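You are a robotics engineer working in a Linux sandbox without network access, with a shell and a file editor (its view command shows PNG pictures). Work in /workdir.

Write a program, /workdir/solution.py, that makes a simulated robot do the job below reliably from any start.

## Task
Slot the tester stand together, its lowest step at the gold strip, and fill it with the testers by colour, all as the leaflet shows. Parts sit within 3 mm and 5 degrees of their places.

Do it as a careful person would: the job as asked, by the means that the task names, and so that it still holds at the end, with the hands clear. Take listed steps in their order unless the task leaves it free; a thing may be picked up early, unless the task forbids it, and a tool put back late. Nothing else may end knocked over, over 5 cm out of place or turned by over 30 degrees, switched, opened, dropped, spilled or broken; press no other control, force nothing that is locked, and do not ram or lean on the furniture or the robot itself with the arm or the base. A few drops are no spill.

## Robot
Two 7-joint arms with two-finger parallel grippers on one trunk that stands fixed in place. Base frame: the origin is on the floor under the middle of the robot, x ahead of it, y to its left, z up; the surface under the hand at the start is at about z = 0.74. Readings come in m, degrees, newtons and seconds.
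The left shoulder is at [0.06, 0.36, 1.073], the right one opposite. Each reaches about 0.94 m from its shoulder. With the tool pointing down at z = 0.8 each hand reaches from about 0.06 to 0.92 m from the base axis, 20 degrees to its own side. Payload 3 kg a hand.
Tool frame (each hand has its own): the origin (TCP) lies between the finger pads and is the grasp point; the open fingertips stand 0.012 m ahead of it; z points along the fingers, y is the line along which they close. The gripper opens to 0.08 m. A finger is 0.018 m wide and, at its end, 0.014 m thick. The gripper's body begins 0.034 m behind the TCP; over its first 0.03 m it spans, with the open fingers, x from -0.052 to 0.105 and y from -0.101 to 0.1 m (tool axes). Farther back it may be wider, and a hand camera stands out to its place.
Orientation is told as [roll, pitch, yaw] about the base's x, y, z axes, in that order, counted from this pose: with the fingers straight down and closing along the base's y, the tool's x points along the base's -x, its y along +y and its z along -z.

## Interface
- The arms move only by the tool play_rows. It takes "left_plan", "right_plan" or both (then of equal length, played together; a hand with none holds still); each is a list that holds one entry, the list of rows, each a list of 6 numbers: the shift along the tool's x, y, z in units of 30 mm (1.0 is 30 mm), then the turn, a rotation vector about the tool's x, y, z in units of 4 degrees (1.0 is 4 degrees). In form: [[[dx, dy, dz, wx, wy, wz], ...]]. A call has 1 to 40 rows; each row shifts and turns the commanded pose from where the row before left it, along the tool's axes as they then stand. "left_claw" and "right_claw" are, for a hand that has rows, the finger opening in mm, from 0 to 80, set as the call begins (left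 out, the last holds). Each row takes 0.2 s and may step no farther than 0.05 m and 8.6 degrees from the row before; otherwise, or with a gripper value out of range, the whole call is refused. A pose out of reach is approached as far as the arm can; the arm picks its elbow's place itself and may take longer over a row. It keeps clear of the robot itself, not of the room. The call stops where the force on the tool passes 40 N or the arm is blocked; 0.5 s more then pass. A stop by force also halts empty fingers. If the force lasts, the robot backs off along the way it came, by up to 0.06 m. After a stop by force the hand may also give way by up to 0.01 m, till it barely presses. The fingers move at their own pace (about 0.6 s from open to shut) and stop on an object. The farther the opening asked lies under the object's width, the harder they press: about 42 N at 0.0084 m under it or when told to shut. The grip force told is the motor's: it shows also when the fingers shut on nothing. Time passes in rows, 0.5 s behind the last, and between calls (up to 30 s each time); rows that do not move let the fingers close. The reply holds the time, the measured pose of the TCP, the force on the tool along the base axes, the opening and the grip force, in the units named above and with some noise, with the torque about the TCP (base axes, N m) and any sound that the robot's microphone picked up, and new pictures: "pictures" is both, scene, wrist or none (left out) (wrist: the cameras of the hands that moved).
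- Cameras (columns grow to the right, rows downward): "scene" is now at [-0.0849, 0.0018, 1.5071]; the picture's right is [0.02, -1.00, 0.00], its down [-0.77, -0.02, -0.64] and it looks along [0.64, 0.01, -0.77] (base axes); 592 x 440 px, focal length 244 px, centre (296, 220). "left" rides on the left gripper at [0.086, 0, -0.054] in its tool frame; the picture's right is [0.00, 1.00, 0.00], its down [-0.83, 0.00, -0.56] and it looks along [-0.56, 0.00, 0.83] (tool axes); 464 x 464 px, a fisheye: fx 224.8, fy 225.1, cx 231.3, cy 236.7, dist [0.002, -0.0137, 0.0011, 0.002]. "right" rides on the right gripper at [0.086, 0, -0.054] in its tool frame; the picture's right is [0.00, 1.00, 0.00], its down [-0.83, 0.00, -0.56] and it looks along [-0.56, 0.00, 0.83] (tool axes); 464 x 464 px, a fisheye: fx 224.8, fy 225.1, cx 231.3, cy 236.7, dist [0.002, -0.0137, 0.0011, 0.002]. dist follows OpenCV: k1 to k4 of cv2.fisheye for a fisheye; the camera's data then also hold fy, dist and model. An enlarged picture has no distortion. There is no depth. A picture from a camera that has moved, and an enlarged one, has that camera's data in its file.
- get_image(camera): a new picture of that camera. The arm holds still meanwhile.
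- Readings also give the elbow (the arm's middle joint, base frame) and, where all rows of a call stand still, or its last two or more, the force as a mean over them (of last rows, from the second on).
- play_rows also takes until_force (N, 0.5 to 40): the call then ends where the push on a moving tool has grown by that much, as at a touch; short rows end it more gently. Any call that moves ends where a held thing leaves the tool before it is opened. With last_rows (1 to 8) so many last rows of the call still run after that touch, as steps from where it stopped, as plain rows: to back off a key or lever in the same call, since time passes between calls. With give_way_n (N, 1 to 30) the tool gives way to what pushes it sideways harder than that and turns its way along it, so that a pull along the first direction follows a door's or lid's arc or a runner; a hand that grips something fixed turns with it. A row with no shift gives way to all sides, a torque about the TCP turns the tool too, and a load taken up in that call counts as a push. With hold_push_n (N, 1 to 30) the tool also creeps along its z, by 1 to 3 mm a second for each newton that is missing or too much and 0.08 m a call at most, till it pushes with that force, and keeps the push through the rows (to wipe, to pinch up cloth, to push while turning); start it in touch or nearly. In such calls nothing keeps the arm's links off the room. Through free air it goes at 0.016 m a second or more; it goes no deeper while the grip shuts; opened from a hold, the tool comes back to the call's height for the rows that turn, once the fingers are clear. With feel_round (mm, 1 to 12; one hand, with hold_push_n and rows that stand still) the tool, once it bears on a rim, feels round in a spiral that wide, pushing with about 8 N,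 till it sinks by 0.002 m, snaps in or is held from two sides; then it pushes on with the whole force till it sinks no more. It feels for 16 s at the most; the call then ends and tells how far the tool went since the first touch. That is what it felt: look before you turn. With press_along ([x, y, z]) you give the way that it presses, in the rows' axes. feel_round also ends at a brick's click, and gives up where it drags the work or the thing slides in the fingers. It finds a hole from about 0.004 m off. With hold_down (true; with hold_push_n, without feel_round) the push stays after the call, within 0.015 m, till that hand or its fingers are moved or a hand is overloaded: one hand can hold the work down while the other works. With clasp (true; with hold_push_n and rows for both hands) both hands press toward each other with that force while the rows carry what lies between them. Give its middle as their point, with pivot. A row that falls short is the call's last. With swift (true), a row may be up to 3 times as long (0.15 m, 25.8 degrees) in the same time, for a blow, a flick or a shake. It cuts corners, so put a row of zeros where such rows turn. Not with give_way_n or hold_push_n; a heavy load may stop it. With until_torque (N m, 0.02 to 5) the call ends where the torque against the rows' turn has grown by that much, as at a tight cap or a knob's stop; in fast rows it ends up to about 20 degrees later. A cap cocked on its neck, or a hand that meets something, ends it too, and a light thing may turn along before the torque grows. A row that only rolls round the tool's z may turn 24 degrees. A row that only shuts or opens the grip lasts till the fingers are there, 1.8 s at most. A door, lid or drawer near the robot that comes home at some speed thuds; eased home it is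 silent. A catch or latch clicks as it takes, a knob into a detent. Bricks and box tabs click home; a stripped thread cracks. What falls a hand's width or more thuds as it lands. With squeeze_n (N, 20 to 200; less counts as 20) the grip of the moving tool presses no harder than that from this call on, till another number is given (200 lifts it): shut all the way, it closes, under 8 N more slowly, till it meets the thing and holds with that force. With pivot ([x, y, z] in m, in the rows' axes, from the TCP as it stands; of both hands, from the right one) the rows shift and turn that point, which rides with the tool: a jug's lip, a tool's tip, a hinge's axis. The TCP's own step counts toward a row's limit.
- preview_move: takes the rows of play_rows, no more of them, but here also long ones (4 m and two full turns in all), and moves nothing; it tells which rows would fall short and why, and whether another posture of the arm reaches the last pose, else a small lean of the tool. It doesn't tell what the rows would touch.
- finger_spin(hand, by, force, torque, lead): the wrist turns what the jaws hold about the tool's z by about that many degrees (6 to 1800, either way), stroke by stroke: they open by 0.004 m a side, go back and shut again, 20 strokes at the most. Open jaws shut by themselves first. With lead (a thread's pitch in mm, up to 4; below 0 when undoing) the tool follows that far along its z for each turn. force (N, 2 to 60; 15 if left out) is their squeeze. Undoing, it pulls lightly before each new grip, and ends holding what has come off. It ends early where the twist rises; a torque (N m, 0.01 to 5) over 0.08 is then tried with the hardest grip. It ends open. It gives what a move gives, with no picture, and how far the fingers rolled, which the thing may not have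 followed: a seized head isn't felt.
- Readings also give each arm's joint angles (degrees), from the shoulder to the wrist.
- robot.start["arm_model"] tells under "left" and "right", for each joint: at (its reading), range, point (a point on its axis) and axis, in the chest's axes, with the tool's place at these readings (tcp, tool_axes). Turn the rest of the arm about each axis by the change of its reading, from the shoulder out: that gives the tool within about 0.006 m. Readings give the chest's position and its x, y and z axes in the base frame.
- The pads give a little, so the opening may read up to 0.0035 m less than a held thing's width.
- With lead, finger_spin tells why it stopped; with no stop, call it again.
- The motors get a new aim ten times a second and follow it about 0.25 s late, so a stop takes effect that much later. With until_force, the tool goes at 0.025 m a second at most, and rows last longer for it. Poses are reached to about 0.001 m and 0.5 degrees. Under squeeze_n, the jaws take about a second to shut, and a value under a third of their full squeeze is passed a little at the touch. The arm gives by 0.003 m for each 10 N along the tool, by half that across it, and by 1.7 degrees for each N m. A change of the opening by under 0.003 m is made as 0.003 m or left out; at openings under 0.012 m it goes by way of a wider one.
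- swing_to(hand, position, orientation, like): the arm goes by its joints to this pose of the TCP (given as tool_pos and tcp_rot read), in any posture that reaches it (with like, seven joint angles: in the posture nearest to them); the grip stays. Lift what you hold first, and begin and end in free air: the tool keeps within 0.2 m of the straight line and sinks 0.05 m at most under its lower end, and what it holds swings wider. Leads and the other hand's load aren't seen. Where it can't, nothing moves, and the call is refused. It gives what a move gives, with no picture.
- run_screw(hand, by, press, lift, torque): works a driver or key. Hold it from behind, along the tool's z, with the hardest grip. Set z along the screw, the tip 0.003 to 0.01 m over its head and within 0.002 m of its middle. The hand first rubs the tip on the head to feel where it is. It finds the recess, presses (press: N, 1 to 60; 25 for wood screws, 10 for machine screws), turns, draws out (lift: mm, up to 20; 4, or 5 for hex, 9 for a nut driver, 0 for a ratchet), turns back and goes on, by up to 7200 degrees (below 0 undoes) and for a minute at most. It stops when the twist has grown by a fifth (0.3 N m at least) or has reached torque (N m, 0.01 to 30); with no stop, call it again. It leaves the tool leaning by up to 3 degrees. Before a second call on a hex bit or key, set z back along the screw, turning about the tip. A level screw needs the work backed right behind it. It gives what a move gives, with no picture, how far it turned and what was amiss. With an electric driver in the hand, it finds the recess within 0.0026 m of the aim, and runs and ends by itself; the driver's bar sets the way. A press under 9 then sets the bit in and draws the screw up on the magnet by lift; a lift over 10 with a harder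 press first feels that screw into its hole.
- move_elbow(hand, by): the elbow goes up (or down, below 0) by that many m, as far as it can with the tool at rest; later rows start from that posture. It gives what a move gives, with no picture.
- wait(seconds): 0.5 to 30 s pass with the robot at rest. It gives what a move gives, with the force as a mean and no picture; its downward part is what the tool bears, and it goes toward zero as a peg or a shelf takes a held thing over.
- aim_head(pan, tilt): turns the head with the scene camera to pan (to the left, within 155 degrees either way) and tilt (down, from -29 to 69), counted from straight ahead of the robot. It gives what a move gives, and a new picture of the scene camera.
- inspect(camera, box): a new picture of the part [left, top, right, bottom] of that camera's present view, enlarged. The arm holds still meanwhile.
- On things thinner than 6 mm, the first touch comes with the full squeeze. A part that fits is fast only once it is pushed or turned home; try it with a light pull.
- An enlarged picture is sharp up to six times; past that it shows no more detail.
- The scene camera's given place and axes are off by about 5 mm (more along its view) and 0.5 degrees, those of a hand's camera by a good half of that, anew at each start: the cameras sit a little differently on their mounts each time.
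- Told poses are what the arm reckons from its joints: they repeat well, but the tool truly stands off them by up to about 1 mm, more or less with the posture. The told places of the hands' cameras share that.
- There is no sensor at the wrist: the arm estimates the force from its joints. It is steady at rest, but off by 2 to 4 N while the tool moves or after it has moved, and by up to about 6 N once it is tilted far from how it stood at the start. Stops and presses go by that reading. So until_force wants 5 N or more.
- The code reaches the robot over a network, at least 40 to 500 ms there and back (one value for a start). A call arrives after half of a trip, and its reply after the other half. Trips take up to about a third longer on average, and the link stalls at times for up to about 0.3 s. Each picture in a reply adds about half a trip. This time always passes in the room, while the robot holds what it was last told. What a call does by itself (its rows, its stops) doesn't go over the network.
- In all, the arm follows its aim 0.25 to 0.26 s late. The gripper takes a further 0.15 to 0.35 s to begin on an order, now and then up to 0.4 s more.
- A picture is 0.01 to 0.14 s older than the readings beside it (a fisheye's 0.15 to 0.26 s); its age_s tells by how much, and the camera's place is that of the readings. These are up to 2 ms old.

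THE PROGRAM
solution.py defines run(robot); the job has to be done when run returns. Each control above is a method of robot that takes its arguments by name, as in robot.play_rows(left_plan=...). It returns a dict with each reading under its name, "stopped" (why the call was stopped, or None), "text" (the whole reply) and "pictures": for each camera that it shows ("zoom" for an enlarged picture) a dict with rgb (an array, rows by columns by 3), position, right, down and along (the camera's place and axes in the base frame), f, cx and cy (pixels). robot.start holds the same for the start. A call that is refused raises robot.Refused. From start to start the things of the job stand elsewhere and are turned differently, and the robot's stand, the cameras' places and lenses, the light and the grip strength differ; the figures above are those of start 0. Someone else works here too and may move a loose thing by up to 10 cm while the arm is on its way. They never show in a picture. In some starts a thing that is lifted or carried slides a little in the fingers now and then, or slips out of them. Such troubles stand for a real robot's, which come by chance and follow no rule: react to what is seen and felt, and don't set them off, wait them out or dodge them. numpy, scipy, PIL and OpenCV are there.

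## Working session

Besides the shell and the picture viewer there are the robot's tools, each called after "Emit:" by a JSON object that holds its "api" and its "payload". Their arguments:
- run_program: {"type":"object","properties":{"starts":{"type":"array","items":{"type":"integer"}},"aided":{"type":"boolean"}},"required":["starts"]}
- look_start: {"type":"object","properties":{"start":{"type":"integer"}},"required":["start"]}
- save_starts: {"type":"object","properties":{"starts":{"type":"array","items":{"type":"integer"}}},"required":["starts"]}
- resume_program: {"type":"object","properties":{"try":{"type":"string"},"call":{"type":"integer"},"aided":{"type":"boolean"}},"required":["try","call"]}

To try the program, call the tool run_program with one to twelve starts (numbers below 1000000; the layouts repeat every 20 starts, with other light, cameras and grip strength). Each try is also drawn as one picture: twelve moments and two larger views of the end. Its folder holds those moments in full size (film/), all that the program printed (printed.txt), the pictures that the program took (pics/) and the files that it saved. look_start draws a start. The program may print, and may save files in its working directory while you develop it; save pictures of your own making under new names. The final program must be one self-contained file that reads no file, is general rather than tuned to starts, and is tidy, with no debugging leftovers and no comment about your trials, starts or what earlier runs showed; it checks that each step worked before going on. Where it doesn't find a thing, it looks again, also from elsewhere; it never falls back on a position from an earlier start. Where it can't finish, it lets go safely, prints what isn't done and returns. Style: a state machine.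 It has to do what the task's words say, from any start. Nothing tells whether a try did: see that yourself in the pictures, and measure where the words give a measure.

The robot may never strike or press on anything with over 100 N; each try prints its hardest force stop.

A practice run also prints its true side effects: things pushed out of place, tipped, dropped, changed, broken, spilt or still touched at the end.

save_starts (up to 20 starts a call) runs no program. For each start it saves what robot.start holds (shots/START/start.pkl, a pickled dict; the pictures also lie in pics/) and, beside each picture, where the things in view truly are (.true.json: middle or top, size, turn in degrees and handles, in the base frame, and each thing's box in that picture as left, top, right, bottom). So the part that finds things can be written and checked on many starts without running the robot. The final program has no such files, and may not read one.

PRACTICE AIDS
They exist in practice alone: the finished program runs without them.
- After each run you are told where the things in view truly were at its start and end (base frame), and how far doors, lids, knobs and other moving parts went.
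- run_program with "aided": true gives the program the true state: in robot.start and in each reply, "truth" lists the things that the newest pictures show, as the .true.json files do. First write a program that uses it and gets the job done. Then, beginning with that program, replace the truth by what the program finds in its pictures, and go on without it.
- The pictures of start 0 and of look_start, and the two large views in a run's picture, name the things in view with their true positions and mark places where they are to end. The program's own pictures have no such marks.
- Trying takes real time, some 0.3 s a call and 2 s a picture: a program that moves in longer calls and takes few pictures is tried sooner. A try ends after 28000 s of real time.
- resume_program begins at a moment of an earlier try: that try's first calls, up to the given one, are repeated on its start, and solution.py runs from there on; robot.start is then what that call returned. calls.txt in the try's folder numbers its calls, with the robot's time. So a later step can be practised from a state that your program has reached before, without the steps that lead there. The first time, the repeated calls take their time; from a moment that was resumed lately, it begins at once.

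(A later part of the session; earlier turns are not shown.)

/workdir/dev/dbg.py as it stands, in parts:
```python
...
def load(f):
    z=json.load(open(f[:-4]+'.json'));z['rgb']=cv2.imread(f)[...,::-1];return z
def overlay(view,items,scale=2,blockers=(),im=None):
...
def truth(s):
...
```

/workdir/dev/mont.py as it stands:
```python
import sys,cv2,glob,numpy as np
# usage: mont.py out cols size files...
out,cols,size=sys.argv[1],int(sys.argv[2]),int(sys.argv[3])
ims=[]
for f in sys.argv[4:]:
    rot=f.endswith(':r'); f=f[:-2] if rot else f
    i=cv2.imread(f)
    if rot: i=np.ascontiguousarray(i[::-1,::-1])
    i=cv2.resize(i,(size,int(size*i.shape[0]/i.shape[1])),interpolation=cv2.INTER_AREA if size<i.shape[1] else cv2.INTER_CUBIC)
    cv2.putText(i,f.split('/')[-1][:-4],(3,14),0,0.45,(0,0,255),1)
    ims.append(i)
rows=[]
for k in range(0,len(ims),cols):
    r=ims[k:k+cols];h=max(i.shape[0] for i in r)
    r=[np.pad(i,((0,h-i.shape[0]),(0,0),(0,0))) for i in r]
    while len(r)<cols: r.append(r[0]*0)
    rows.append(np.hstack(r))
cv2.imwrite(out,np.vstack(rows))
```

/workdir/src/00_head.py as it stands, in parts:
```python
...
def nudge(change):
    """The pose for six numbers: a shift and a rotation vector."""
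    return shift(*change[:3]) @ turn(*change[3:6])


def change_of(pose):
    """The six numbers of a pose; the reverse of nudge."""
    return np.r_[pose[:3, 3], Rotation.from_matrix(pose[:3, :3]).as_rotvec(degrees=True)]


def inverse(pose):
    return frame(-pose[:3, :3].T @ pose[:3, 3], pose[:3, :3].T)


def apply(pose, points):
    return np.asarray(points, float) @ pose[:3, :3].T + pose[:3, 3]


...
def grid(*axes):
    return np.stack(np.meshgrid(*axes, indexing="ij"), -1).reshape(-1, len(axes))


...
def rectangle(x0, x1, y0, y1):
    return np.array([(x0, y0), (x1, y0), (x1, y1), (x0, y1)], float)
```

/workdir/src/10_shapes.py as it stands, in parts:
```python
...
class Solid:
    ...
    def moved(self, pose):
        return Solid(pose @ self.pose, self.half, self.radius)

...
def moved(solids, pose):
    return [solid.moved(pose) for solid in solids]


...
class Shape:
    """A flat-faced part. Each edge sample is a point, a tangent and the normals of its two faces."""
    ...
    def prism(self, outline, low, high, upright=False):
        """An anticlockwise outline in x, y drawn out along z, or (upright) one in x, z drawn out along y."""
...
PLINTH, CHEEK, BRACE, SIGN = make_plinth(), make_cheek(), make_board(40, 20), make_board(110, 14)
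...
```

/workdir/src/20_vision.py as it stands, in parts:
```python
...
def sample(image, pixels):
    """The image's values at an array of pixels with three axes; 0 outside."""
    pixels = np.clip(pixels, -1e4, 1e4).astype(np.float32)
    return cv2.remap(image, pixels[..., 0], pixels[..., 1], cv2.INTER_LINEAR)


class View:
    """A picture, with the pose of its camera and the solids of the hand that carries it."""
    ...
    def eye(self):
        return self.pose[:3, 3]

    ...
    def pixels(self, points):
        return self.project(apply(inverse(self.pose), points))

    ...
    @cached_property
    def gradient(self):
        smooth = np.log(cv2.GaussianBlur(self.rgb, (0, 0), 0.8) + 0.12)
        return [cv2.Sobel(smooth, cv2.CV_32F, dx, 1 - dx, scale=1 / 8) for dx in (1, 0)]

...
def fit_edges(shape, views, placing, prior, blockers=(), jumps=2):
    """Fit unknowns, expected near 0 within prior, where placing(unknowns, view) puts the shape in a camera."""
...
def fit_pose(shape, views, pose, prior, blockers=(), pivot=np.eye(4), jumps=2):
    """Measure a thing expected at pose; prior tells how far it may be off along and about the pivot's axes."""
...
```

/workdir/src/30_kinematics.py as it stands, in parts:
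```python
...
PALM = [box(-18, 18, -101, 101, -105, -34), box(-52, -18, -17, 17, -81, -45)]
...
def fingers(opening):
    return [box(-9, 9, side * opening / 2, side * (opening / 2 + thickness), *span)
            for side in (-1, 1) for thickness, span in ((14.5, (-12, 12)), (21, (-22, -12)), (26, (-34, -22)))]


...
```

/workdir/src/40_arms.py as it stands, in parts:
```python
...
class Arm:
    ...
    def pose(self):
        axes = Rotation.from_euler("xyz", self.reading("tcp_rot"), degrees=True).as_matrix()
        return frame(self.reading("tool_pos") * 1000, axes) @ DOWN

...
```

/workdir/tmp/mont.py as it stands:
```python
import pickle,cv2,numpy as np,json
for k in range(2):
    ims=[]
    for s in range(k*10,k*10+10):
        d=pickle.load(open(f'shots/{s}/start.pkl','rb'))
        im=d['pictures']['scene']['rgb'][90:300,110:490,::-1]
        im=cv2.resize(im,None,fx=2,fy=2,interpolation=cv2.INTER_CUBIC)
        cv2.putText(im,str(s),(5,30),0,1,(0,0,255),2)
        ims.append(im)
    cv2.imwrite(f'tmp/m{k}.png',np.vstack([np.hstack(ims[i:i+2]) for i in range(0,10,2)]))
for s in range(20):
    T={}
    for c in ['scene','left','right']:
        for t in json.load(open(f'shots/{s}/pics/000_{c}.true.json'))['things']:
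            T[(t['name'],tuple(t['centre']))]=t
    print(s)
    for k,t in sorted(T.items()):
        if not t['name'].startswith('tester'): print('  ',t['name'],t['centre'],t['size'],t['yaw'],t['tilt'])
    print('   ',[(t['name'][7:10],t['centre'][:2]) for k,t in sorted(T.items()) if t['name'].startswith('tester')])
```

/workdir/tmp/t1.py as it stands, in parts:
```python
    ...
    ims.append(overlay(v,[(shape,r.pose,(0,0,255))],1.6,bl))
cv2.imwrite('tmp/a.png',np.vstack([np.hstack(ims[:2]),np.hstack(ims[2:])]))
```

```bash
cd /workdir; cat runs/010_start49/log.txt; cat runs/010_start40/log.txt
```

```text
left swing dt 2.20 dist 319 dq 45 err [ 0.6  0.4 -0.2  0.1  0.  -0. ] q-like [ 0.8 -0.1 -0.8 -0.  -0.4  0.1  0.2] room 36 None
right swing dt 2.50 dist 555 dq 58 err [ 0.2 -0.1 -0.1 -0.  -0.3 -0.1] q-like [ 1.  -0.2 -0.9  0.1 -0.3 -0.1  0.3] room 36 None
left swing dt 6.30 dist 618 dq 131 err [ 0.3  -0.12 -0.54  0.04 -0.    0.11] q-like [-0.9 -0.   1.1  0.  -0.7  0.1  0.4] room 27 None
  look dt 1.20 [ 0.37  0.08 -0.03  0.04 -0.    0.11]
left swing dt 3.30 dist 40 dq 93 err [ 0.08 -0.33 -0.18  0.05  0.1  -0.07] q-like [-0.2 -0.1  0.2 -0.  -0.1  0.2  0.1] room 41 None
  look dt 1.30 [ 0.1  -0.36 -0.32  0.05  0.1  -0.07]
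left swing dt 3.30 dist 40 dq 93 err [-0.3   0.14 -0.42 -0.06 -0.1   0.11] q-like [-0.4 -0.1  0.4  0.1 -0.  -0.1 -0.1] room 65 None
  look dt 1.30 [ 0.02  0.12 -0.11  0.01 -0.1   0.01]
left swing dt 2.60 dist 0 dq 58 err [ 0.4   0.73 -0.04  0.   -0.1   0.02] q-like [-2.   0.1  2.6 -0.1 -1.5  0.1  0.8] room 56 None
  look dt 1.20 [ 0.31  0.62 -0.13 -0.01 -0.1  -0.08]
left swing dt 3.90 dist 619 dq 113 err [ 0.5 -0.4  0.5  0.2 -0.1 -0.1] q-like [ 0.9 -0.1 -0.9  0.1 -0.2 -0.   0.3] room 36 None
right swing dt 4.00 dist 690 dq 131 err [ 0.22  0.04  0.66 -0.01 -0.1  -0.02] q-like [-0.1  0.1  0.2  0.  -0.2  0.   0.2] room 27 None
  look dt 1.20 [-0.21 -0.18  0.5  -0.01  0.   -0.02]
right swing dt 3.40 dist 40 dq 92 err [-0.45  0.01  0.07 -0.01  0.1  -0.02] q-like [-0.7  0.   0.7 -0.2 -0.8  0.3  0.5] room 41 None
  look dt 1.20 [-0.15  0.26 -0.26 -0.01  0.1  -0.02]
right swing dt 3.30 dist 40 dq 94 err [-0.04 -0.14 -0.2  -0.14 -0.1   0.17] q-like [ 1.4  0.  -1.8 -0.2  1.1  0.5 -0.5] room 65 None
  look dt 1.30 [-0.18 -0.1   0.07 -0.14 -0.1   0.17]
right swing dt 2.60 dist 0 dq 58 err [ 0.41  0.19  0.77 -0.09 -0.1   0.08] q-like [-1.9  0.1  2.5 -0.1 -1.5  0.1  0.9] room 56 None
  look dt 1.30 [ 0.17  0.39  0.39 -0.08 -0.1   0.18]
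right swing dt 3.80 dist 690 dq 113 err [-0.3  0.7  0.1 -0.1  0.   0. ] q-like [ 1.5  0.  -1.1 -0.1 -0.6  0.2  0.6] room 36 None
left swing dt 2.00 dist 446 dq 50 err [ 0.7  0.3  0.1 -0.1 -0.   0.1] q-like [ 0.7 -0.  -0.6  0.1 -0.4 -0.   0.2] room 36 None
right swing dt 2.20 dist 428 dq 57 err [ 0.2  0.1 -0.2 -0.1 -0.3 -0.2] q-like [ 0.9 -0.2 -0.8  0.1 -0.1 -0.  -0. ] room 36 None
left swing dt 4.50 dist 692 dq 133 err [ 0.27 -0.3   0.43 -0.03 -0.    0.18] q-like [-1.2  0.   1.4 -0.1 -0.6  0.1  0.2] room 25 None
  look dt 0.90 [-0.2  -0.03  0.5  -0.03  0.1   0.18]
left swing dt 3.10 dist 40 dq 93 err [ 0.17 -0.4  -0.12  0.04 -0.1  -0.09] q-like [-2.2  0.   2.   0.1 -2.1 -0.1  1.7] room 38 None
  look dt 1.00 [ 0.24 -0.04 -0.04  0.08 -0.1  -0.17]
left swing dt 3.00 dist 40 dq 95 err [ 0.04  0.57  0.41 -0.3   0.   -0.01] q-like [-2.5  0.   2.9  0.2 -1.3 -0.7  0.8] room 69 None
  look dt 1.00 [ 0.01  0.57  0.32 -0.3   0.   -0.01]
left swing dt 2.20 dist 1 dq 58 err [-0.62 -0.33  0.25  0.01  0.2   0.09] q-like [-2.1 -0.1  2.5  0.4 -1.5 -0.4  0.9] room 57 None
  look dt 1.00 [-0.53 -0.34  0.15 -0.01  0.2  -0.11]
left swing dt 3.40 dist 691 dq 113 err [ 0.8  0.6 -0.1 -0.   0.  -0.2] q-like [ 0.9 -0.  -0.8 -0.  -0.5  0.1  0.6] room 36 None
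right swing dt 4.00 dist 647 dq 134 err [ 0.28  0.64  0.22  0.16  0.1  -0.1 ] q-like [-0.9  0.2  1.  -0.3 -0.2  0.4 -0.1] room 23 None
  look dt 1.00 [-0.25  0.41  0.2   0.13  0.1  -0.19]
right swing dt 3.00 dist 40 dq 92 err [-0.22 -0.21  0.28  0.08 -0.   -0.17] q-like [-3.8  0.   3.3 -0.1 -4.   0.1  3. ] room 36 None
  look dt 1.00 [ 0.35 -0.01 -0.12  0.04 -0.   -0.09]
right swing dt 3.10 dist 40 dq 98 err [-0.44 -0.31 -0.27  0.17  0.2   0.18] q-like [-3.1 -0.   3.4  0.2 -1.7 -0.7  1.4] room 62 None
  look dt 1.00 [-0.37 -0.31 -0.08  0.2   0.3   0.28]
right swing dt 2.20 dist 0 dq 57 err [-0.01  0.2   0.   -0.2  -0.2  -0.  ] q-like [-2.8  0.1  3.  -0.2 -1.4  0.4  0.9] room 57 None
  look dt 0.90 [ 0.09 -0.1  -0.11 -0.08 -0.2   0.2 ]
right swing dt 3.70 dist 647 dq 113 err [ 0.2  0.  -0.3  0.  -0.1  0.1] q-like [ 1.  -0.1 -0.9 -0.  -0.4  0.1  0.6] room 36 None
```

```bash
cd /workdir; cat > tmp/cal.py <<'E'
import sys,time; sys.path.insert(0,'dev')
from dbg import *
def calibrate(views, plinth, blockers=()):
    plinth=fit_pose(PLINTH,views,plinth,(8,8,1.5,0,0,2)).pose
    ch,q,n=fit_edges(PLINTH,views,lambda c,v: inverse(v.pose@nudge(c[:6]))@plinth@nudge(c[6:]),(2.5,2.5,2.5,.4,.4,.4,2,2,1,.1,.1,.5),blockers,jumps=2)
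    return ch,plinth@nudge(ch[6:]),q,n
for s in (40,43,46,49):
    S=pickle.load(open(f'runs/010_start{s}/survey.pkl','rb')); T=truth(s); ims=[]
    for h in('left','right'):
        mk=lambda c:[View(p,c,moved(fingers(g)+PALM,pose)) for p,pose,g in S[h]]
        t=time.time()
        ch,P,q,n=calibrate(mk(np.eye(4)),T['plinth']@nudge([5,-5,0,0,0,1]))
        print(s,h,ch[:6].round(2),'plinth err',change_of(inverse(T['plinth'])@P).round(2),'q %.2f'%q,n,'%.1fs'%(time.time()-t))
        V=mk(nudge(ch[:6]))
        for v in V:
            f=fit_pose(PLINTH,[v],P,(2,2,1,.05,.05,.5)); print('     ',change_of(inverse(P)@f.pose).round(2),'%.2f'%f.quality,f.count)
        for k in range(4):
            W=mk(np.eye(4)); del W[k]
            print('   leave-out',(calibrate(W,P)[0][:6]-ch[:6]).round(2))
        for v in V:
            im=overlay(v,[(PLINTH,P,(0,255,0))],1); im[v.free==0]//=2; ims.append(im)
    if s==49: cv2.imwrite('tmp/a.png',np.vstack([np.hstack(ims[:4]),np.hstack(ims[4:])]))
E
python3 tmp/cal.py
```

```text
40 left [ 4.53  0.03 -0.19  0.26 -0.28 -0.08] plinth err [ 0.31  0.87 -2.81 -0.13 -0.05 -0.56] q 0.75 2113 0.4s
      [ 0.23  0.09 -0.2   0.02  0.02 -0.  ] 0.77 537
      [-1.04  0.26  0.43 -0.   -0.   -0.11] 0.90 403
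      [-0.13 -0.33 -0.17 -0.05 -0.01  0.04] 0.76 577
      [ 0.44  0.06  0.51  0.02 -0.04 -0.01] 0.75 596
   leave-out [-1.45  0.5   0.41 -0.01  0.55 -0.26]
   leave-out [ 0.12  1.56 -1.05  0.06  0.06 -0.15]
   leave-out [-0.63 -0.63 -0.04 -0.16  0.    0.23]
   leave-out [ 0.99  0.35  0.9   0.26 -0.18 -0.08]
40 right [-2.82 -3.55 -1.26 -0.4   0.9  -0.06] plinth err [-0.2  -0.65 -1.65 -0.02 -0.14  0.13] q 0.79 2077 0.4s
      [ 0.19  0.16  0.39 -0.03  0.03 -0.04] 0.77 541
      [ 0.26  0.05 -0.48  0.02  0.01 -0.1 ] 0.85 390
      [-0.07 -0.02 -0.65  0.05 -0.    0.19] 0.81 550
      [ 0.09  0.31  0.42 -0.02 -0.06 -0.05] 0.78 596
   leave-out [ 2.94  1.88 -0.04  0.15 -0.66 -0.01]
   leave-out [-0.44  1.21 -0.61  0.06  0.03  0.13]
   leave-out [ 0.99 -1.23  0.02 -0.19 -0.15 -0.11]
   leave-out [-0.47  1.34  1.    0.41 -0.01  0.18]
43 left [-0.22 -0.7  -1.82 -0.07  0.55 -0.08] plinth err [-1.79  0.35 -0.21  0.03  0.03  0.69] q 0.72 2150 0.4s
      [ 0.17  0.04  0.19 -0.01  0.03  0.01] 0.76 540
      [-0.1  -0.62 -1.17 -0.01 -0.    0.17] 0.75 468
      [-0.6   0.09  0.37 -0.01 -0.01 -0.04] 0.70 548
      [ 0.12 -0.23  0.03  0.01  0.02 -0.02] 0.73 596
   leave-out [ 1.19  0.17  0.61  0.06  0.08 -0.49]
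   leave-out [ 0.35  0.12 -1.17 -0.16 -0.09 -0.  ]
   leave-out [ 0.93  0.89  0.72  0.21 -0.31  0.15]
   leave-out [-0.81 -1.64  0.95  0.03  0.12  0.07]
43 right [ 2.75 -0.03 -5.34  0.22 -0.15 -0.21] plinth err [-0.04 -0.62 -2.47 -0.02  0.09  0.31] q 0.77 2181 0.4s
      [-0.24  0.05  0.23 -0.04 -0.   -0.1 ] 0.83 569
      [-0.87  0.57  0.61  0.   -0.    0.09] 0.87 460
      [ 0.64  0.13 -0.11  0.02  0.04 -0.04] 0.72 555
      [-0.02 -0.27 -0.12  0.02 -0.03  0.01] 0.76 596
   leave-out [-5.17 -2.3  11.71  0.36 -0.08  0.64]
   leave-out [ 0.48  1.68 -0.93  0.11 -0.06 -0.06]
   leave-out [-1.14 -0.41  1.24  0.09  0.35 -0.1 ]
   leave-out [ 1.81 -0.93  0.64  0.04 -0.31 -0.13]
46 left [-0.52  0.3  -0.99 -0.25 -0.21 -0.04] plinth err [ 0.2   1.09 -3.57  0.12 -0.02 -0.45] q 0.77 2308 0.4s
      [ 0.22  0.03  0.24 -0.01 -0.03  0.04] 0.82 569
      [-0.13  0.12 -0.07  0.01 -0.02 -0.03] 0.81 543
      [-0.07  0.01 -0.16  0.03  0.01 -0.  ] 0.74 642
      [ 0.05 -0.05  0.04  0.01  0.03 -0.01] 0.71 556
   leave-out [ 0.33 -1.1   0.53 -0.   -0.09  0.08]
   leave-out [-0.19 -1.4   0.8  -0.08  0.08 -0.1 ]
   leave-out [-0.49 -0.5  -0.52 -0.14  0.13 -0.03]
   leave-out [-0.07  0.47  0.44  0.14 -0.06  0.07]
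46 right [-3.1  -1.98  7.14 -0.14  0.47  0.36] plinth err [ 1.12 -0.49 -3.95 -0.11 -0.   -0.02] q 0.79 2090 0.4s
      [-0.12  0.06 -0.37  0.03 -0.02  0.12] 0.85 523
      [ 0.84  0.23  0.41  0.01 -0.    0.01] 0.95 389
      [ 0.04 -0.3  -0.23 -0.06 -0.    0.  ] 0.76 582
      [-0.52  0.09  0.72  0.02  0.04 -0.05] 0.72 596
   leave-out [ 1.67  2.36 -0.98 -0.03 -0.54  0.25]
   leave-out [ 0.07  3.37 -1.38  0.24 -0.02  0.01]
   leave-out [ 0.18 -1.24  0.2  -0.17  0.04 -0.12]
   leave-out [-0.79  1.1   0.62  0.3   0.12  0.1 ]
49 left [ 4.58 -0.43  2.89 -0.01 -0.31 -0.1 ] plinth err [-0.48 -0.47 -1.81  0.05 -0.33  0.1 ] q 0.80 2352 0.4s
      [-0.11 -0.05  0.06 -0.03 -0.02 -0.03] 0.84 643
      [-0.04 -0.11 -0.21  0.01 -0.02 -0.02] 0.91 668
      [ 0.15  0.05  0.14  0.05 -0.01  0.01] 0.68 652
      [-0.37  0.08  0.22 -0.01 -0.01 -0.01] 0.85 389
   leave-out [-0.99  1.71 -0.72  0.01  0.35 -0.23]
   leave-out [ 0.31  3.24 -1.06  0.28 -0.06 -0.01]
   leave-out [ 0.02  0.07  0.17 -0.01 -0.09  0.1 ]
   leave-out [-0.12 -0.19  0.33  0.06  0.09 -0.07]
49 right [ 1.75  0.59  0.39 -0.05  0.14 -0.13] plinth err [-2.11  0.18 -0.33 -0.23 -0.36  0.34] q 0.88 2232 0.4s
      [ 0.16  0.15  0.24  0.01 -0.04 -0.04] 0.94 638
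      [-0.13 -0.14 -0.25 -0.01 -0.    0.08] 0.86 743
      [ 0.18 -0.18 -0.08 -0.05 -0.01  0.08] 0.85 556
      [-0.29  0.16  0.54  0.   -0.   -0.08] 0.80 294
   leave-out [ 0.04  0.21  0.25  0.05 -0.11  0.14]
   leave-out [ 0.28  0.76 -0.12  0.08 -0.07  0.03]
   leave-out [-0.08 -0.04  0.27 -0.    0.06 -0.05]
   leave-out [ 0.3  -0.37  0.18  0.01 -0.12  0.07]
```

View /workdir/tmp/a.png

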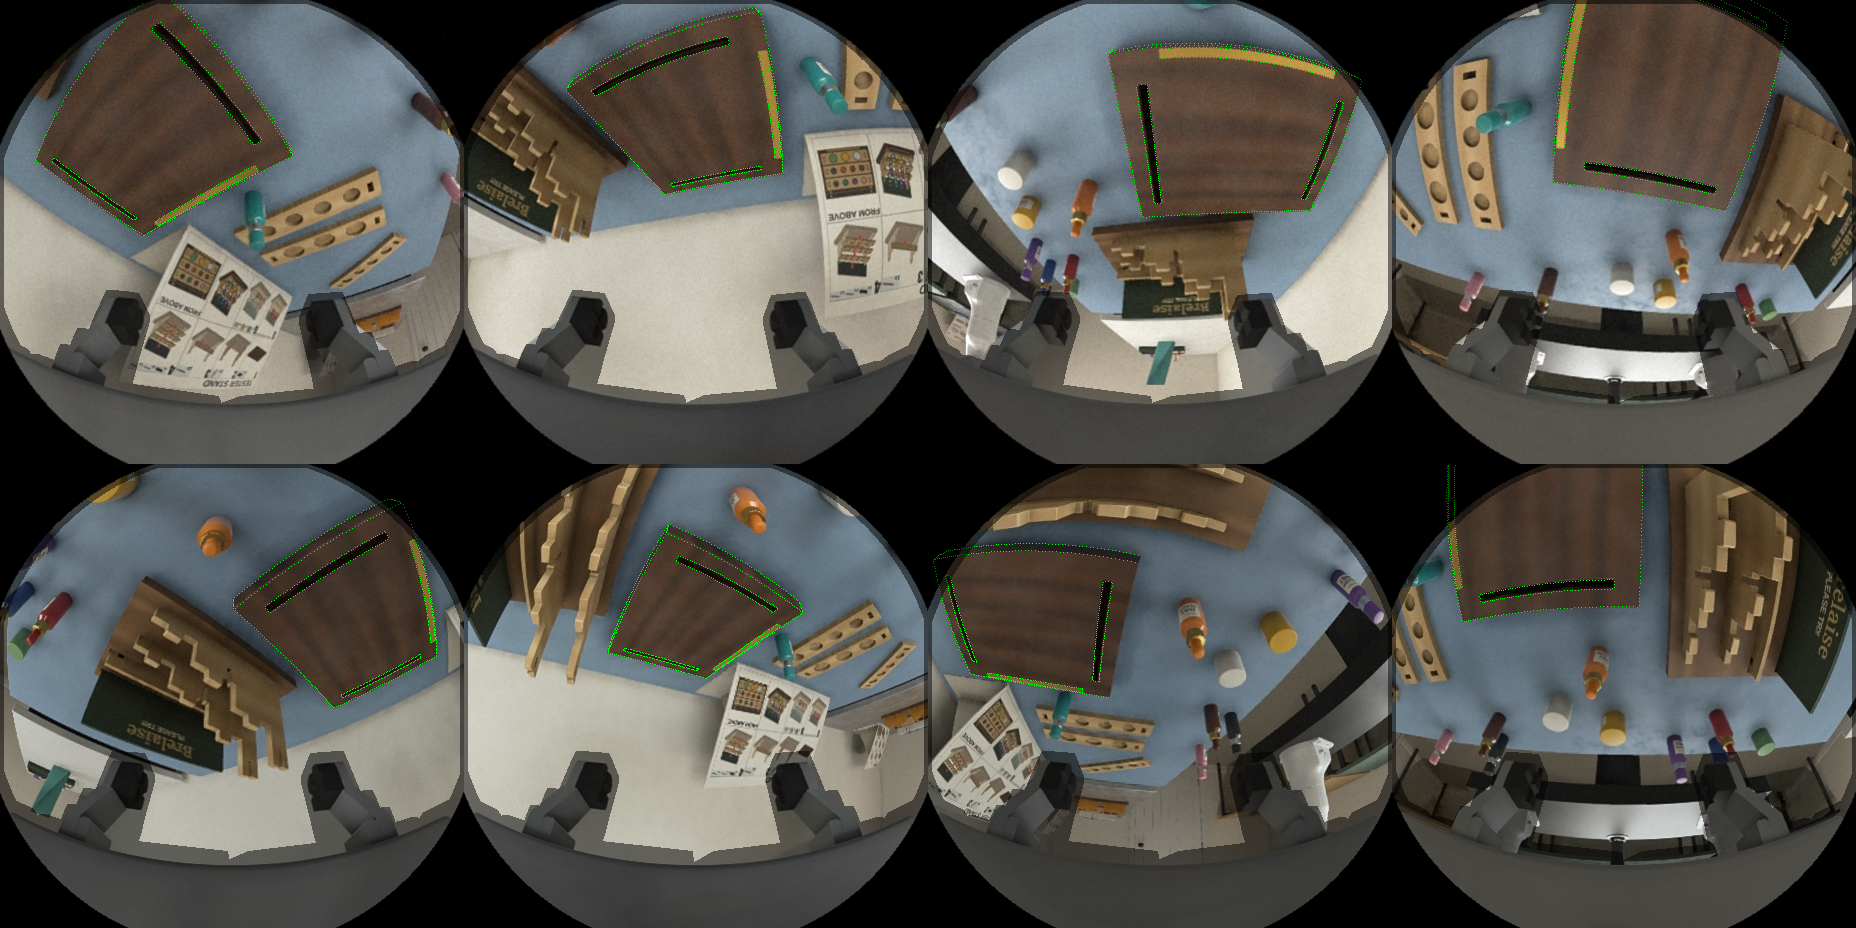

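```bash
cd /workdir; cat > tmp/cal2.py <<'E'
import sys,time; sys.path.insert(0,'dev')
from dbg import *
def calibrate(views, plinth, blockers=(),pz=1):
    plinth=fit_pose(PLINTH,views,plinth,(8,8,0.1,0,0,2)).pose
    ch,q,n=fit_edges(PLINTH,views,lambda c,v: inverse(v.pose@nudge(c[:6]))@plinth@nudge(c[6:]),(2.5,2.5,2.5,.4,.4,.4,2,2,pz,.05,.05,.5),blockers,jumps=2)
    return ch,plinth@nudge(ch[6:]),q,n
def mkgrad(gamma):
    def g(self):
        lin=self.rgb**gamma
        smooth=cv2.GaussianBlur(lin,(0,0),0.8)
        norm=gamma*(cv2.GaussianBlur(self.rgb,(0,0),6)+0.12)**gamma
        return [cv2.Sobel(smooth, cv2.CV_32F, dx, 1 - dx, scale=1 / 8)/norm for dx in (1, 0)]
    return g
D={s:pickle.load(open(f'runs/010_start{s}/survey.pkl','rb')) for s in (40,43,46,49)}
for gamma in (None,1.0,1.5,2.2):
  if gamma:
    cp=cached_property(mkgrad(gamma)); cp.__set_name__(View,'gradient'); View.gradient=cp
  out=[]
  for s,S in D.items():
    T=truth(s)
    for h in('left','right'):
        mk=lambda c:[View(p,c,moved(fingers(g)+PALM,pose)) for p,pose,g in S[h]]
        ch,P,q,n=calibrate(mk(np.eye(4)),T['plinth'],pz=2)
        res=[change_of(inverse(P)@fit_pose(PLINTH,[v],P,(2,2,1,.05,.05,.5)).pose)[:3] for v in mk(nudge(ch[:6]))]
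        out.append([*change_of(inverse(T['plinth'])@P)[:3],q,np.std(res),np.linalg.norm(ch[:3])])
  out=np.array(out); print(gamma,'z',out[:,2].round(1),'xy rms %.2f q %.2f res %.2f |c| %.1f'%(np.sqrt((out[:,:2]**2).mean()),out[:,3].mean(),out[:,4].mean(),out[:,5].mean()))
S=D[49]; im=S['left'][2][0]['rgb'][...,::-1]
cv2.imwrite('tmp/a.png',cv2.resize(im[30:130,170:300],None,fx=8,fy=8,interpolation=cv2.INTER_NEAREST))
print(im[40:56,250]); print(im[100,205:226,2])
E
python3 tmp/cal2.py
```

```text
None z [-3.  -1.9 -0.3 -2.1 -2.8 -3.9 -1.5  0.9] xy rms 0.84 q 0.78 res 0.31 |c| 4.3
1.0 z [-4.2 -2.1 -0.2 -2.4 -3.3 -4.6 -1.5  1.1] xy rms 0.87 q 0.83 res 0.43 |c| 4.9
1.5 z [-4.5 -2.2 -2.7 -2.4 -3.8 -4.9 -1.6  1. ] xy rms 0.87 q 0.83 res 0.50 |c| 4.9
2.2 z [-4.5 -2.3 -4.  -2.2 -4.2 -5.2 -1.7  0.8] xy rms 0.89 q 0.82 res 0.45 |c| 4.9
[[ 81  73  62]
 [ 79  71  60]
 [ 76  68  61]
 [ 79  74  71]
 [ 69  70  74]
 [ 50  58  70]
 [ 45  63  83]
 [ 50  85 111]
 [ 78 136 164]
 [ 66 138 169]
 [ 57 135 170]
 [ 56 134 168]
 [ 60 133 168]
 [ 60 133 170]
 [ 60 135 169]
 [ 60 131 165]]
[103 104 104 108 105  97  69  42  26  11   7  11  16  12  13  15  55 107
 107 103 106]
```

```bash
cd /workdir; cat > tmp/cal3.py <<'E'
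import sys,time; sys.path.insert(0,'dev')
from dbg import *
D={s:pickle.load(open(f'runs/010_start{s}/survey.pkl','rb')) for s in (40,43,46,49)}
def line(a,b,n1,n2): 
    s=Shape(PLINTH.solids); s.line(a,b,n1,n2); return s
U=(0,0,1)
E_={'x+':(line((135,-112,0),(135,112,0),U,(1,0,0)),0,1),'x-':(line((-135,-112,0),(-135,112,0),U,(-1,0,0)),0,-1),
'y+':(line((-135,112,0),(135,112,0),U,(0,1,0)),1,1),'y-':(line((-135,-112,0),(135,-112,0),U,(0,-1,0)),1,-1),
's+o':(line((115,-70,0),(115,80,0),U,U),0,1),'s+i':(line((105,-70,0),(105,80,0),U,U),0,1),
's-o':(line((-115,-70,0),(-115,80,0),U,U),0,-1),'s-i':(line((-105,-70,0),(-105,80,0),U,U),0,-1),
'g-':(line((-85,-110,0),(85,-110,0),U,U),1,-1),'g+':(line((-85,-100,0),(85,-100,0),U,U),1,-1)}
for nm,y,sg in(('se+',85.5,1),('se-',-75.5,-1)):
    s=Shape(PLINTH.solids)
    for x in(-110,110): s.line((x-3,y,0),(x+3,y,0),U,U,step=0.8)
    E_[nm]=(s,1,sg)
R={k:[] for k in E_}
for s,S in D.items():
    T=truth(s)
    for h in('left','right'):
        mk=lambda c:[View(p,c,moved(fingers(g)+PALM,pose)) for p,pose,g in S[h]]
        P=fit_pose(PLINTH,mk(np.eye(4)),T['plinth'],(8,8,0.1,0,0,2)).pose
        ch,q,n=fit_edges(PLINTH,mk(np.eye(4)),lambda c,v: inverse(v.pose@nudge(c[:6]))@P@nudge(c[6:]),(2.5,2.5,2.5,.4,.4,.4,2,2,0,0,0,.5))
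        P=P@nudge(ch[6:]); print(s,h,ch[:6].round(2),change_of(inverse(T['plinth'])@P).round(1),q)
        for v in mk(nudge(ch[:6])):
            Pv=fit_pose(PLINTH,[v],P,(2,2,0,0,0,.5),jumps=0).pose
            for k,(sh,ax,sg) in E_.items():
                pr=[0]*6; pr[ax]=3
                f=fit_pose(sh,[v],Pv,pr,jumps=0)
                if f.quality>0.6: R[k].append(sg*change_of(inverse(Pv)@f.pose)[ax])
for k,v in R.items(): print(k,len(v),'med %.2f sd %.2f'%(np.median(v),np.std(v)))
E
python3 tmp/cal3.py
```

```text
40 left [ 4.19  2.23 -1.5   0.31 -0.19 -0.11] [ 0.1  0.8 -0.4 -0.  -0.  -0.5] 0.7814569536423841
40 right [-2.38 -1.91 -1.95 -0.31  0.77  0.01] [-0.1 -0.7 -0.1 -0.  -0.  -0. ] 0.7717862301396244
43 left [-0.23 -0.53 -1.95 -0.07  0.55 -0.07] [-1.8  0.4  0.  -0.   0.   0.7] 0.7227906976744186
43 right [ 2.91  1.61 -6.86  0.15 -0.15 -0.25] [-0.3 -0.4 -0.  -0.  -0.   0.4] 0.7403669724770642
46 left [-0.48  2.18 -2.87 -0.39 -0.22 -0.06] [ 0.5  1.  -0.3  0.  -0.  -0.5] 0.7669987007362494
46 right [-2.71  1.79  5.17 -0.01  0.39  0.37] [ 1.5 -0.6 -0.  -0.  -0.  -0.1] 0.7923444976076555
49 left [ 4.72 -0.02  1.38 -0.23 -0.41 -0.02] [-0.1 -0.4 -0.2  0.  -0.  -0. ] 0.8153977031050617
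49 right [ 0.96  0.11  0.1  -0.14  0.35 -0.22] [-1.8 -0.5 -0.4 -0.  -0.   0.5] 0.8567073170731707
x+ 30 med 0.57 sd 0.67
x- 28 med 0.36 sd 0.45
y+ 31 med 0.42 sd 0.55
y- 31 med -1.03 sd 0.73
s+o 31 med -1.61 sd 0.54
s+i 31 med -0.24 sd 0.36
s-o 29 med -2.09 sd 0.60
s-i 29 med -0.60 sd 0.52
g- 32 med 0.58 sd 0.67
g+ 32 med 0.22 sd 0.24
se+ 23 med 0.06 sd 0.29
se- 23 med -0.17 sd 0.44
```

```bash
cd /workdir; cat dev/ortho.py; ls runs/005_start0/pics runs/006_start0/pics | grep png | tr '\n' ' '; python3 dev/mont.py tmp/a.png 6 300 runs/005_start0/pics/*zoom.png runs/006_start0/pics/*zoom.png
```

```text
import numpy as np,cv2
def project(z,P):
    d=P-z['position']; c=np.stack([d@z['right'],d@z['down'],d@z['along']],-1)
    return np.stack([z['cx']+z['f']*c[...,0]/c[...,2],z['cy']+z['f']*c[...,1]/c[...,2]],-1)
def ortho(tiles,O,U,V,ur,vr,s,grid=10):
    u=np.arange(ur[0],ur[1],1/s);v=np.arange(vr[1],vr[0],-1/s)
    P=np.array(O)+u[None,:,None]*np.array(U)/1000+v[:,None,None]*np.array(V)/1000
    out=np.zeros(P.shape[:2]+(3,),np.uint8);best=np.full(P.shape[:2],-1e9)
    for z in tiles:
        q=project(z,P).astype(np.float32);h,w=z['rgb'].shape[:2]
        im=cv2.remap(z['rgb'][...,::-1],q[...,0],q[...,1],cv2.INTER_CUBIC)
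        m=np.minimum(np.minimum(q[...,0],w-q[...,0]),np.minimum(q[...,1],h-q[...,1]))
        k=m>best;out[k]=im[k];best[k]=m[k]
    raw=out.copy()
    if grid:
        for a in range(int(np.ceil(ur[0]/grid))*grid,int(ur[1]),grid):
            x=int(round((a-ur[0])*s));out[:,x]=out[:,x]*0.6+np.array([0,0,100]);cv2.putText(out,str(a),(x+1,10),0,0.35,(0,0,255),1)
        for a in range(int(np.ceil(vr[0]/grid))*grid+grid,int(vr[1]),grid):
            y=int(round((vr[1]-a)*s));out[y]=out[y]*0.6+np.array([0,0,100]);cv2.putText(out,str(a),(1,y-1),0,0.35,(0,0,255),1)
    return out,raw,u,v
000_left.png 000_right.png 000_scene.png 003_left.png 007_zoom.png 009_zoom.png 010_zoom.png 011_zoom.png 014_zoom.png 019_zoom.png 024_right.png 027_right.png 031_right.png 036_zoom.png 000_left.png 000_right.png 000_scene.png 003_zoom.png 004_zoom.png 005_zoom.png 006_zoom.png 009_zoom.png 010_zoom.png 011_zoom.png 012_zoom.png 016_zoom.png 017_zoom.png 018_zoom.png 019_zoom.png 020_zoom.png 021_zoom.png 031_zoom.png 032_zoom.png 033_zoom.png 034_zoom.png 035_zoom.png 057_zoom.png 058_zoom.png 059_zoom.png 062_zoom.png 066_zoom.png 
```

View /workdir/tmp/a.png

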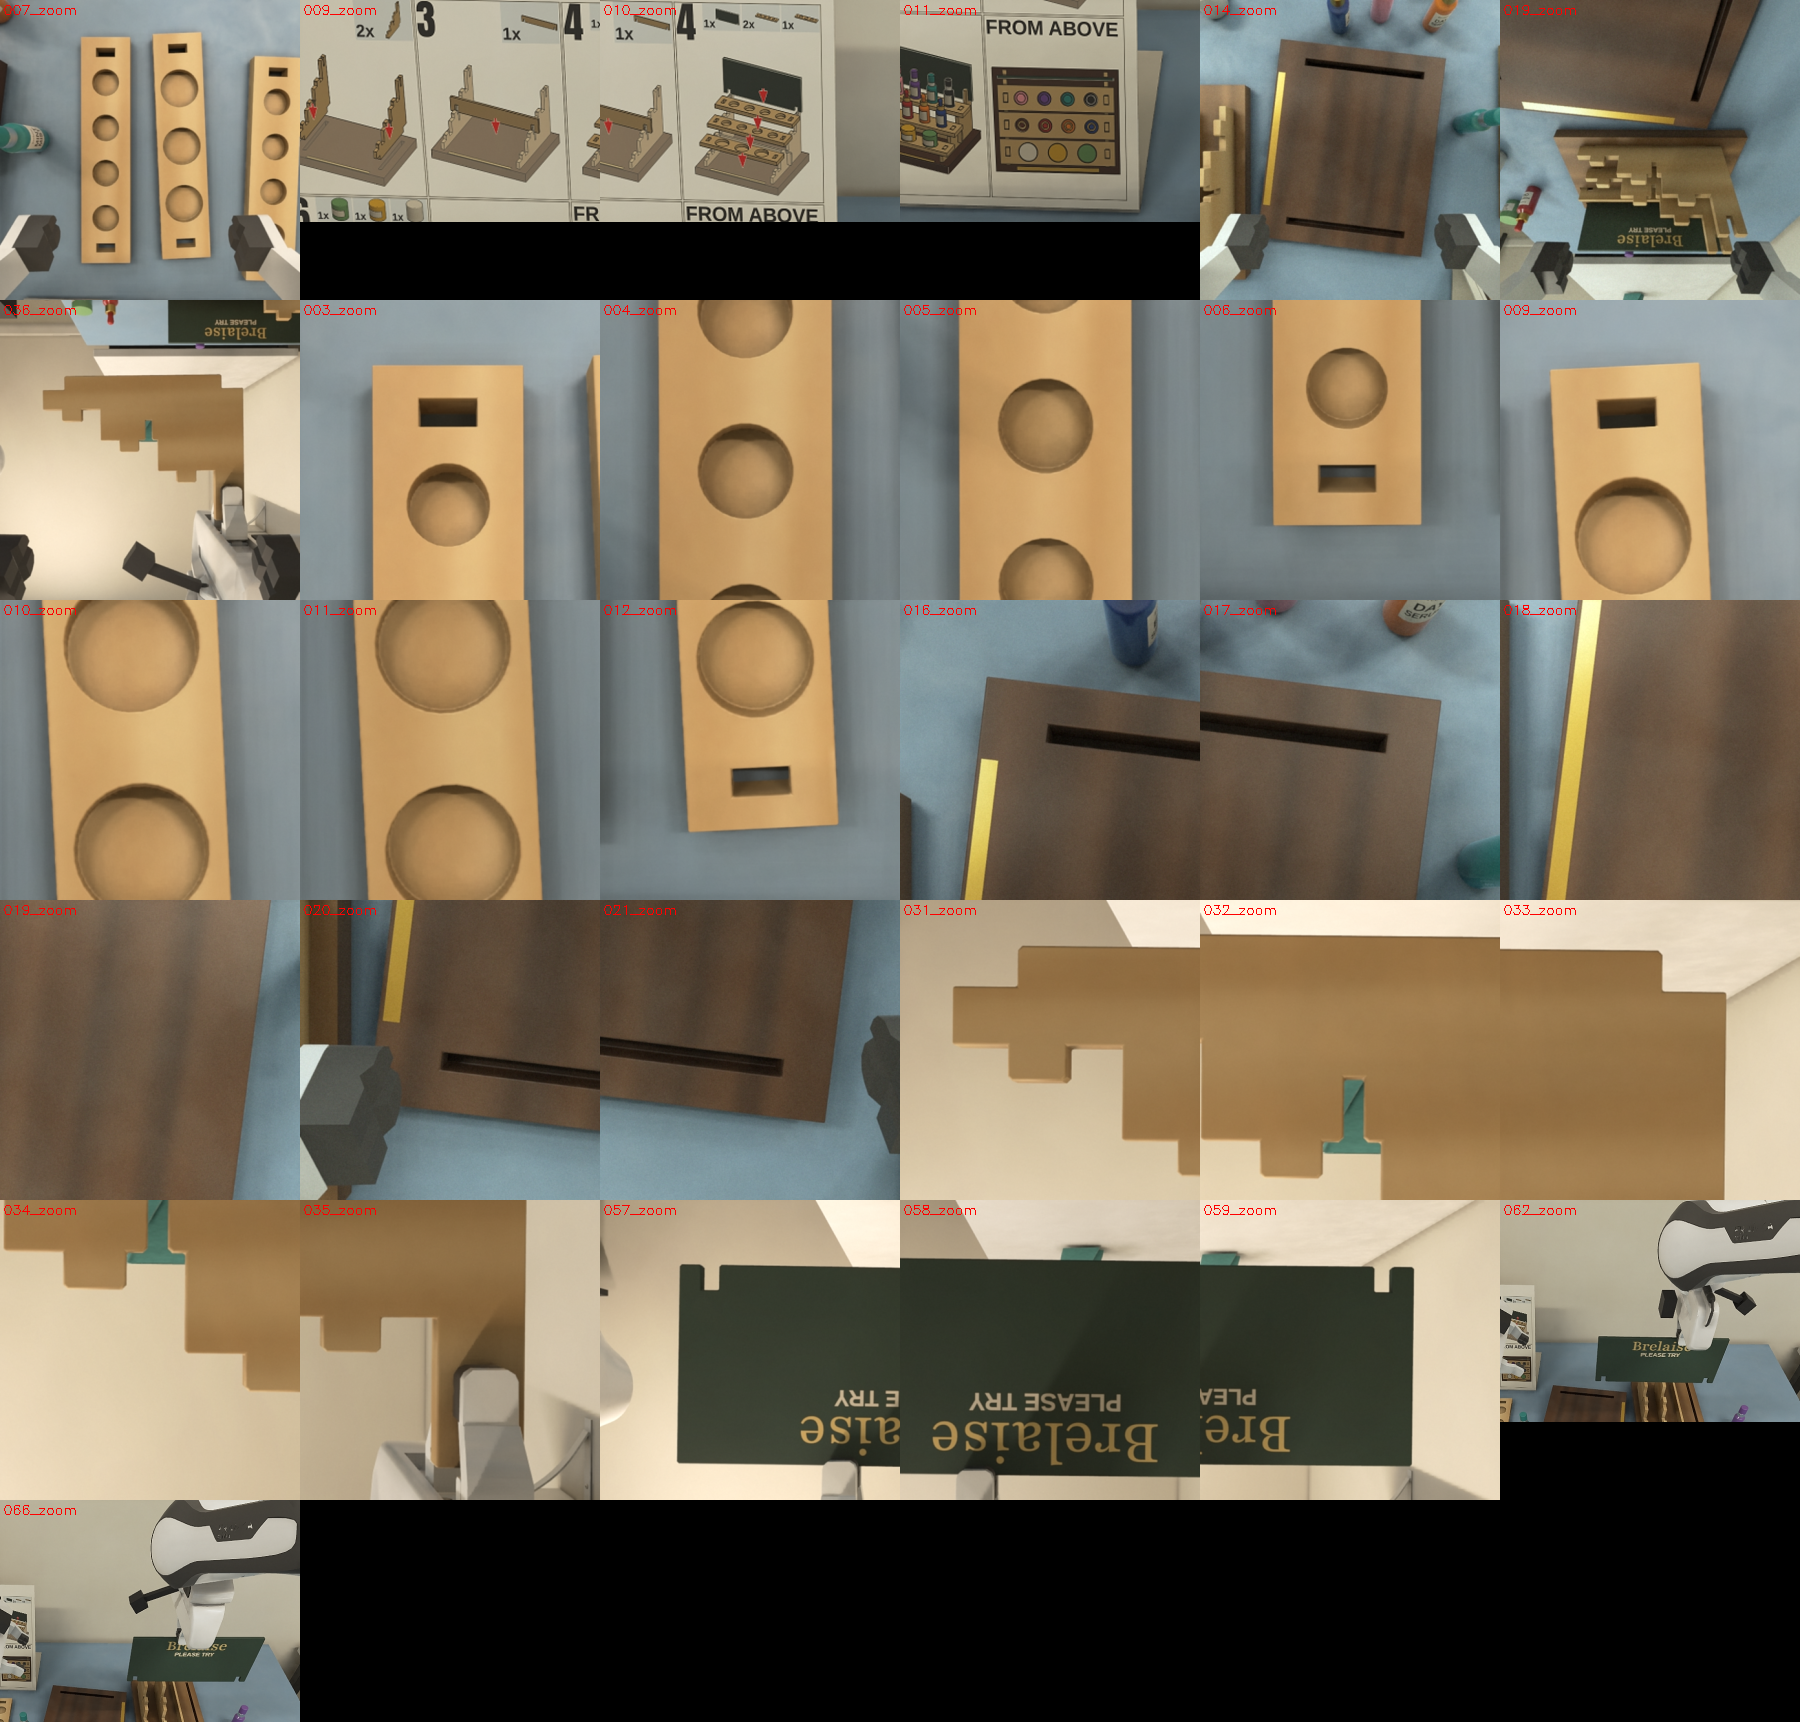

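```bash
cd /workdir; cat > tmp/m.py <<'E'
import sys; sys.path.insert(0,'dev')
from dbg import *
T=truth(0); P=T['plinth']
V=[View(load(f'runs/006_start0/pics/{k:03d}_zoom.png')) for k in(16,17,18,19,20,21)]
O=Shape(PLINTH.solids).prism(rectangle(-135,135,-112,112),-26,0)
f=fit_pose(O,V,P,(5,5,5,.6,.6,1)); print(change_of(inverse(P)@f.pose).round(2),f.quality,f.count); P=f.pose
print('eye',apply(inverse(P),V[0].eye))
out=[]
for v,(x0,x1,y0,y1) in ((V[0],(-140,-95,-90,-40)),(V[1],(-140,-95,50,100)),(V[4],(95,140,-90,-40)),(V[5],(95,140,50,100))):
    xs=np.arange(x0,x1,0.1); ys=np.arange(y0,y1,0.1)
    G=grid(xs,ys,[0]).reshape(len(xs),len(ys),3).transpose(1,0,2)
    im=sample(v.rgb,v.pixels(apply(P,G)))
    if im.max()==0:
        xs=-xs[::-1]; G=grid(xs,ys,[0]).reshape(len(xs),len(ys),3).transpose(1,0,2); im=sample(v.rgb,v.pixels(apply(P,G)))
    prof=im[200:300].mean(0)[:,0]
    print('x:',' '.join('%.1f:%d'%(x,p*255) for x,p in zip(xs[::5],prof[::5]) if 102<abs(x)<118))
    k=np.argmin(abs(abs(xs)-110)); prof=im[:,k-20:k+20].mean(1)[:,0]
    print('y:',' '.join('%.1f:%d'%(x,p*255) for x,p in zip(ys[::5],prof[::5]) if 82<x<89 or -79<x<-72))
    out.append((np.clip(im*2,0,1)**0.6*255).astype(np.uint8)[...,::-1])
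cv2.imwrite('tmp/a.png',np.hstack(out))
E
python3 tmp/m.py
```

```text
[-1.13  1.49 -3.3   0.05  0.22 -0.01] 0.8701298701298701 308
eye [-1.32266369e-01 -1.13060309e+00  3.03598439e+02]
x: -117.5:82 -117.0:82 -116.5:82 -116.0:82 -115.5:81 -115.0:83 -114.5:86 -114.0:84 -113.5:61 -113.0:35 -112.5:26 -112.0:25 -111.5:23 -111.0:21 -110.5:20 -110.0:17 -109.5:15 -109.0:14 -108.5:13 -108.0:13 -107.5:14 -107.0:15 -106.5:16 -106.0:15 -105.5:15 -105.0:16 -104.5:15 -104.0:15 -103.5:32 -103.0:72 -102.5:84 -102.0:84
y: -78.5:89 -78.0:87 -77.5:88 -77.0:88 -76.5:88 -76.0:87 -75.5:87 -75.0:85 -74.5:73 -74.0:45 -73.5:35 -73.0:27 -72.5:22 -72.0:19
x: -117.5:105 -117.0:105 -116.5:105 -116.0:105 -115.5:105 -115.0:104 -114.5:105 -114.0:96 -113.5:68 -113.0:42 -112.5:32 -112.0:29 -111.5:26 -111.0:24 -110.5:23 -110.0:21 -109.5:19 -109.0:17 -108.5:15 -108.0:15 -107.5:17 -107.0:18 -106.5:18 -106.0:17 -105.5:17 -105.0:18 -104.5:18 -104.0:19 -103.5:32 -103.0:76 -102.5:98 -102.0:98
y: 82.0:16 82.5:18 83.0:19 83.5:21 84.0:27 84.5:37 85.0:45 85.5:70 86.0:99 86.5:104 87.0:108 87.5:111 88.0:112 88.5:112
x: 102.5:92 103.0:74 103.5:36 104.0:16 104.5:16 105.0:17 105.5:20 106.0:20 106.5:22 107.0:24 107.5:33 108.0:34 108.5:27 109.0:28 109.5:29 110.0:31 110.5:32 111.0:34 111.5:38 112.0:42 112.5:46 113.0:71 113.5:102 114.0:98 114.5:97 115.0:98 115.5:98 116.0:98 116.5:98 117.0:98 117.5:99 118.0:99
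y: -78.5:90 -78.0:92 -77.5:93 -77.0:92 -76.5:88 -76.0:78 -75.5:58 -75.0:46 -74.5:39 -74.0:32 -73.5:29 -73.0:29 -72.5:28 -72.0:28
x: 102.5:81 103.0:72 103.5:36 104.0:16 104.5:16 105.0:18 105.5:22 106.0:25 106.5:25 107.0:26 107.5:37 108.0:35 108.5:27 109.0:26 109.5:26 110.0:27 110.5:28 111.0:29 111.5:30 112.0:33 112.5:37 113.0:53 113.5:78 114.0:78 114.5:74 115.0:76 115.5:76 116.0:76 116.5:76 117.0:75 117.5:76 118.0:77
y: 82.0:31 82.5:32 83.0:33 83.5:33 84.0:36 84.5:40 85.0:46 85.5:59 86.0:79 86.5:87 87.0:87 87.5:86 88.0:86 88.5:86
```

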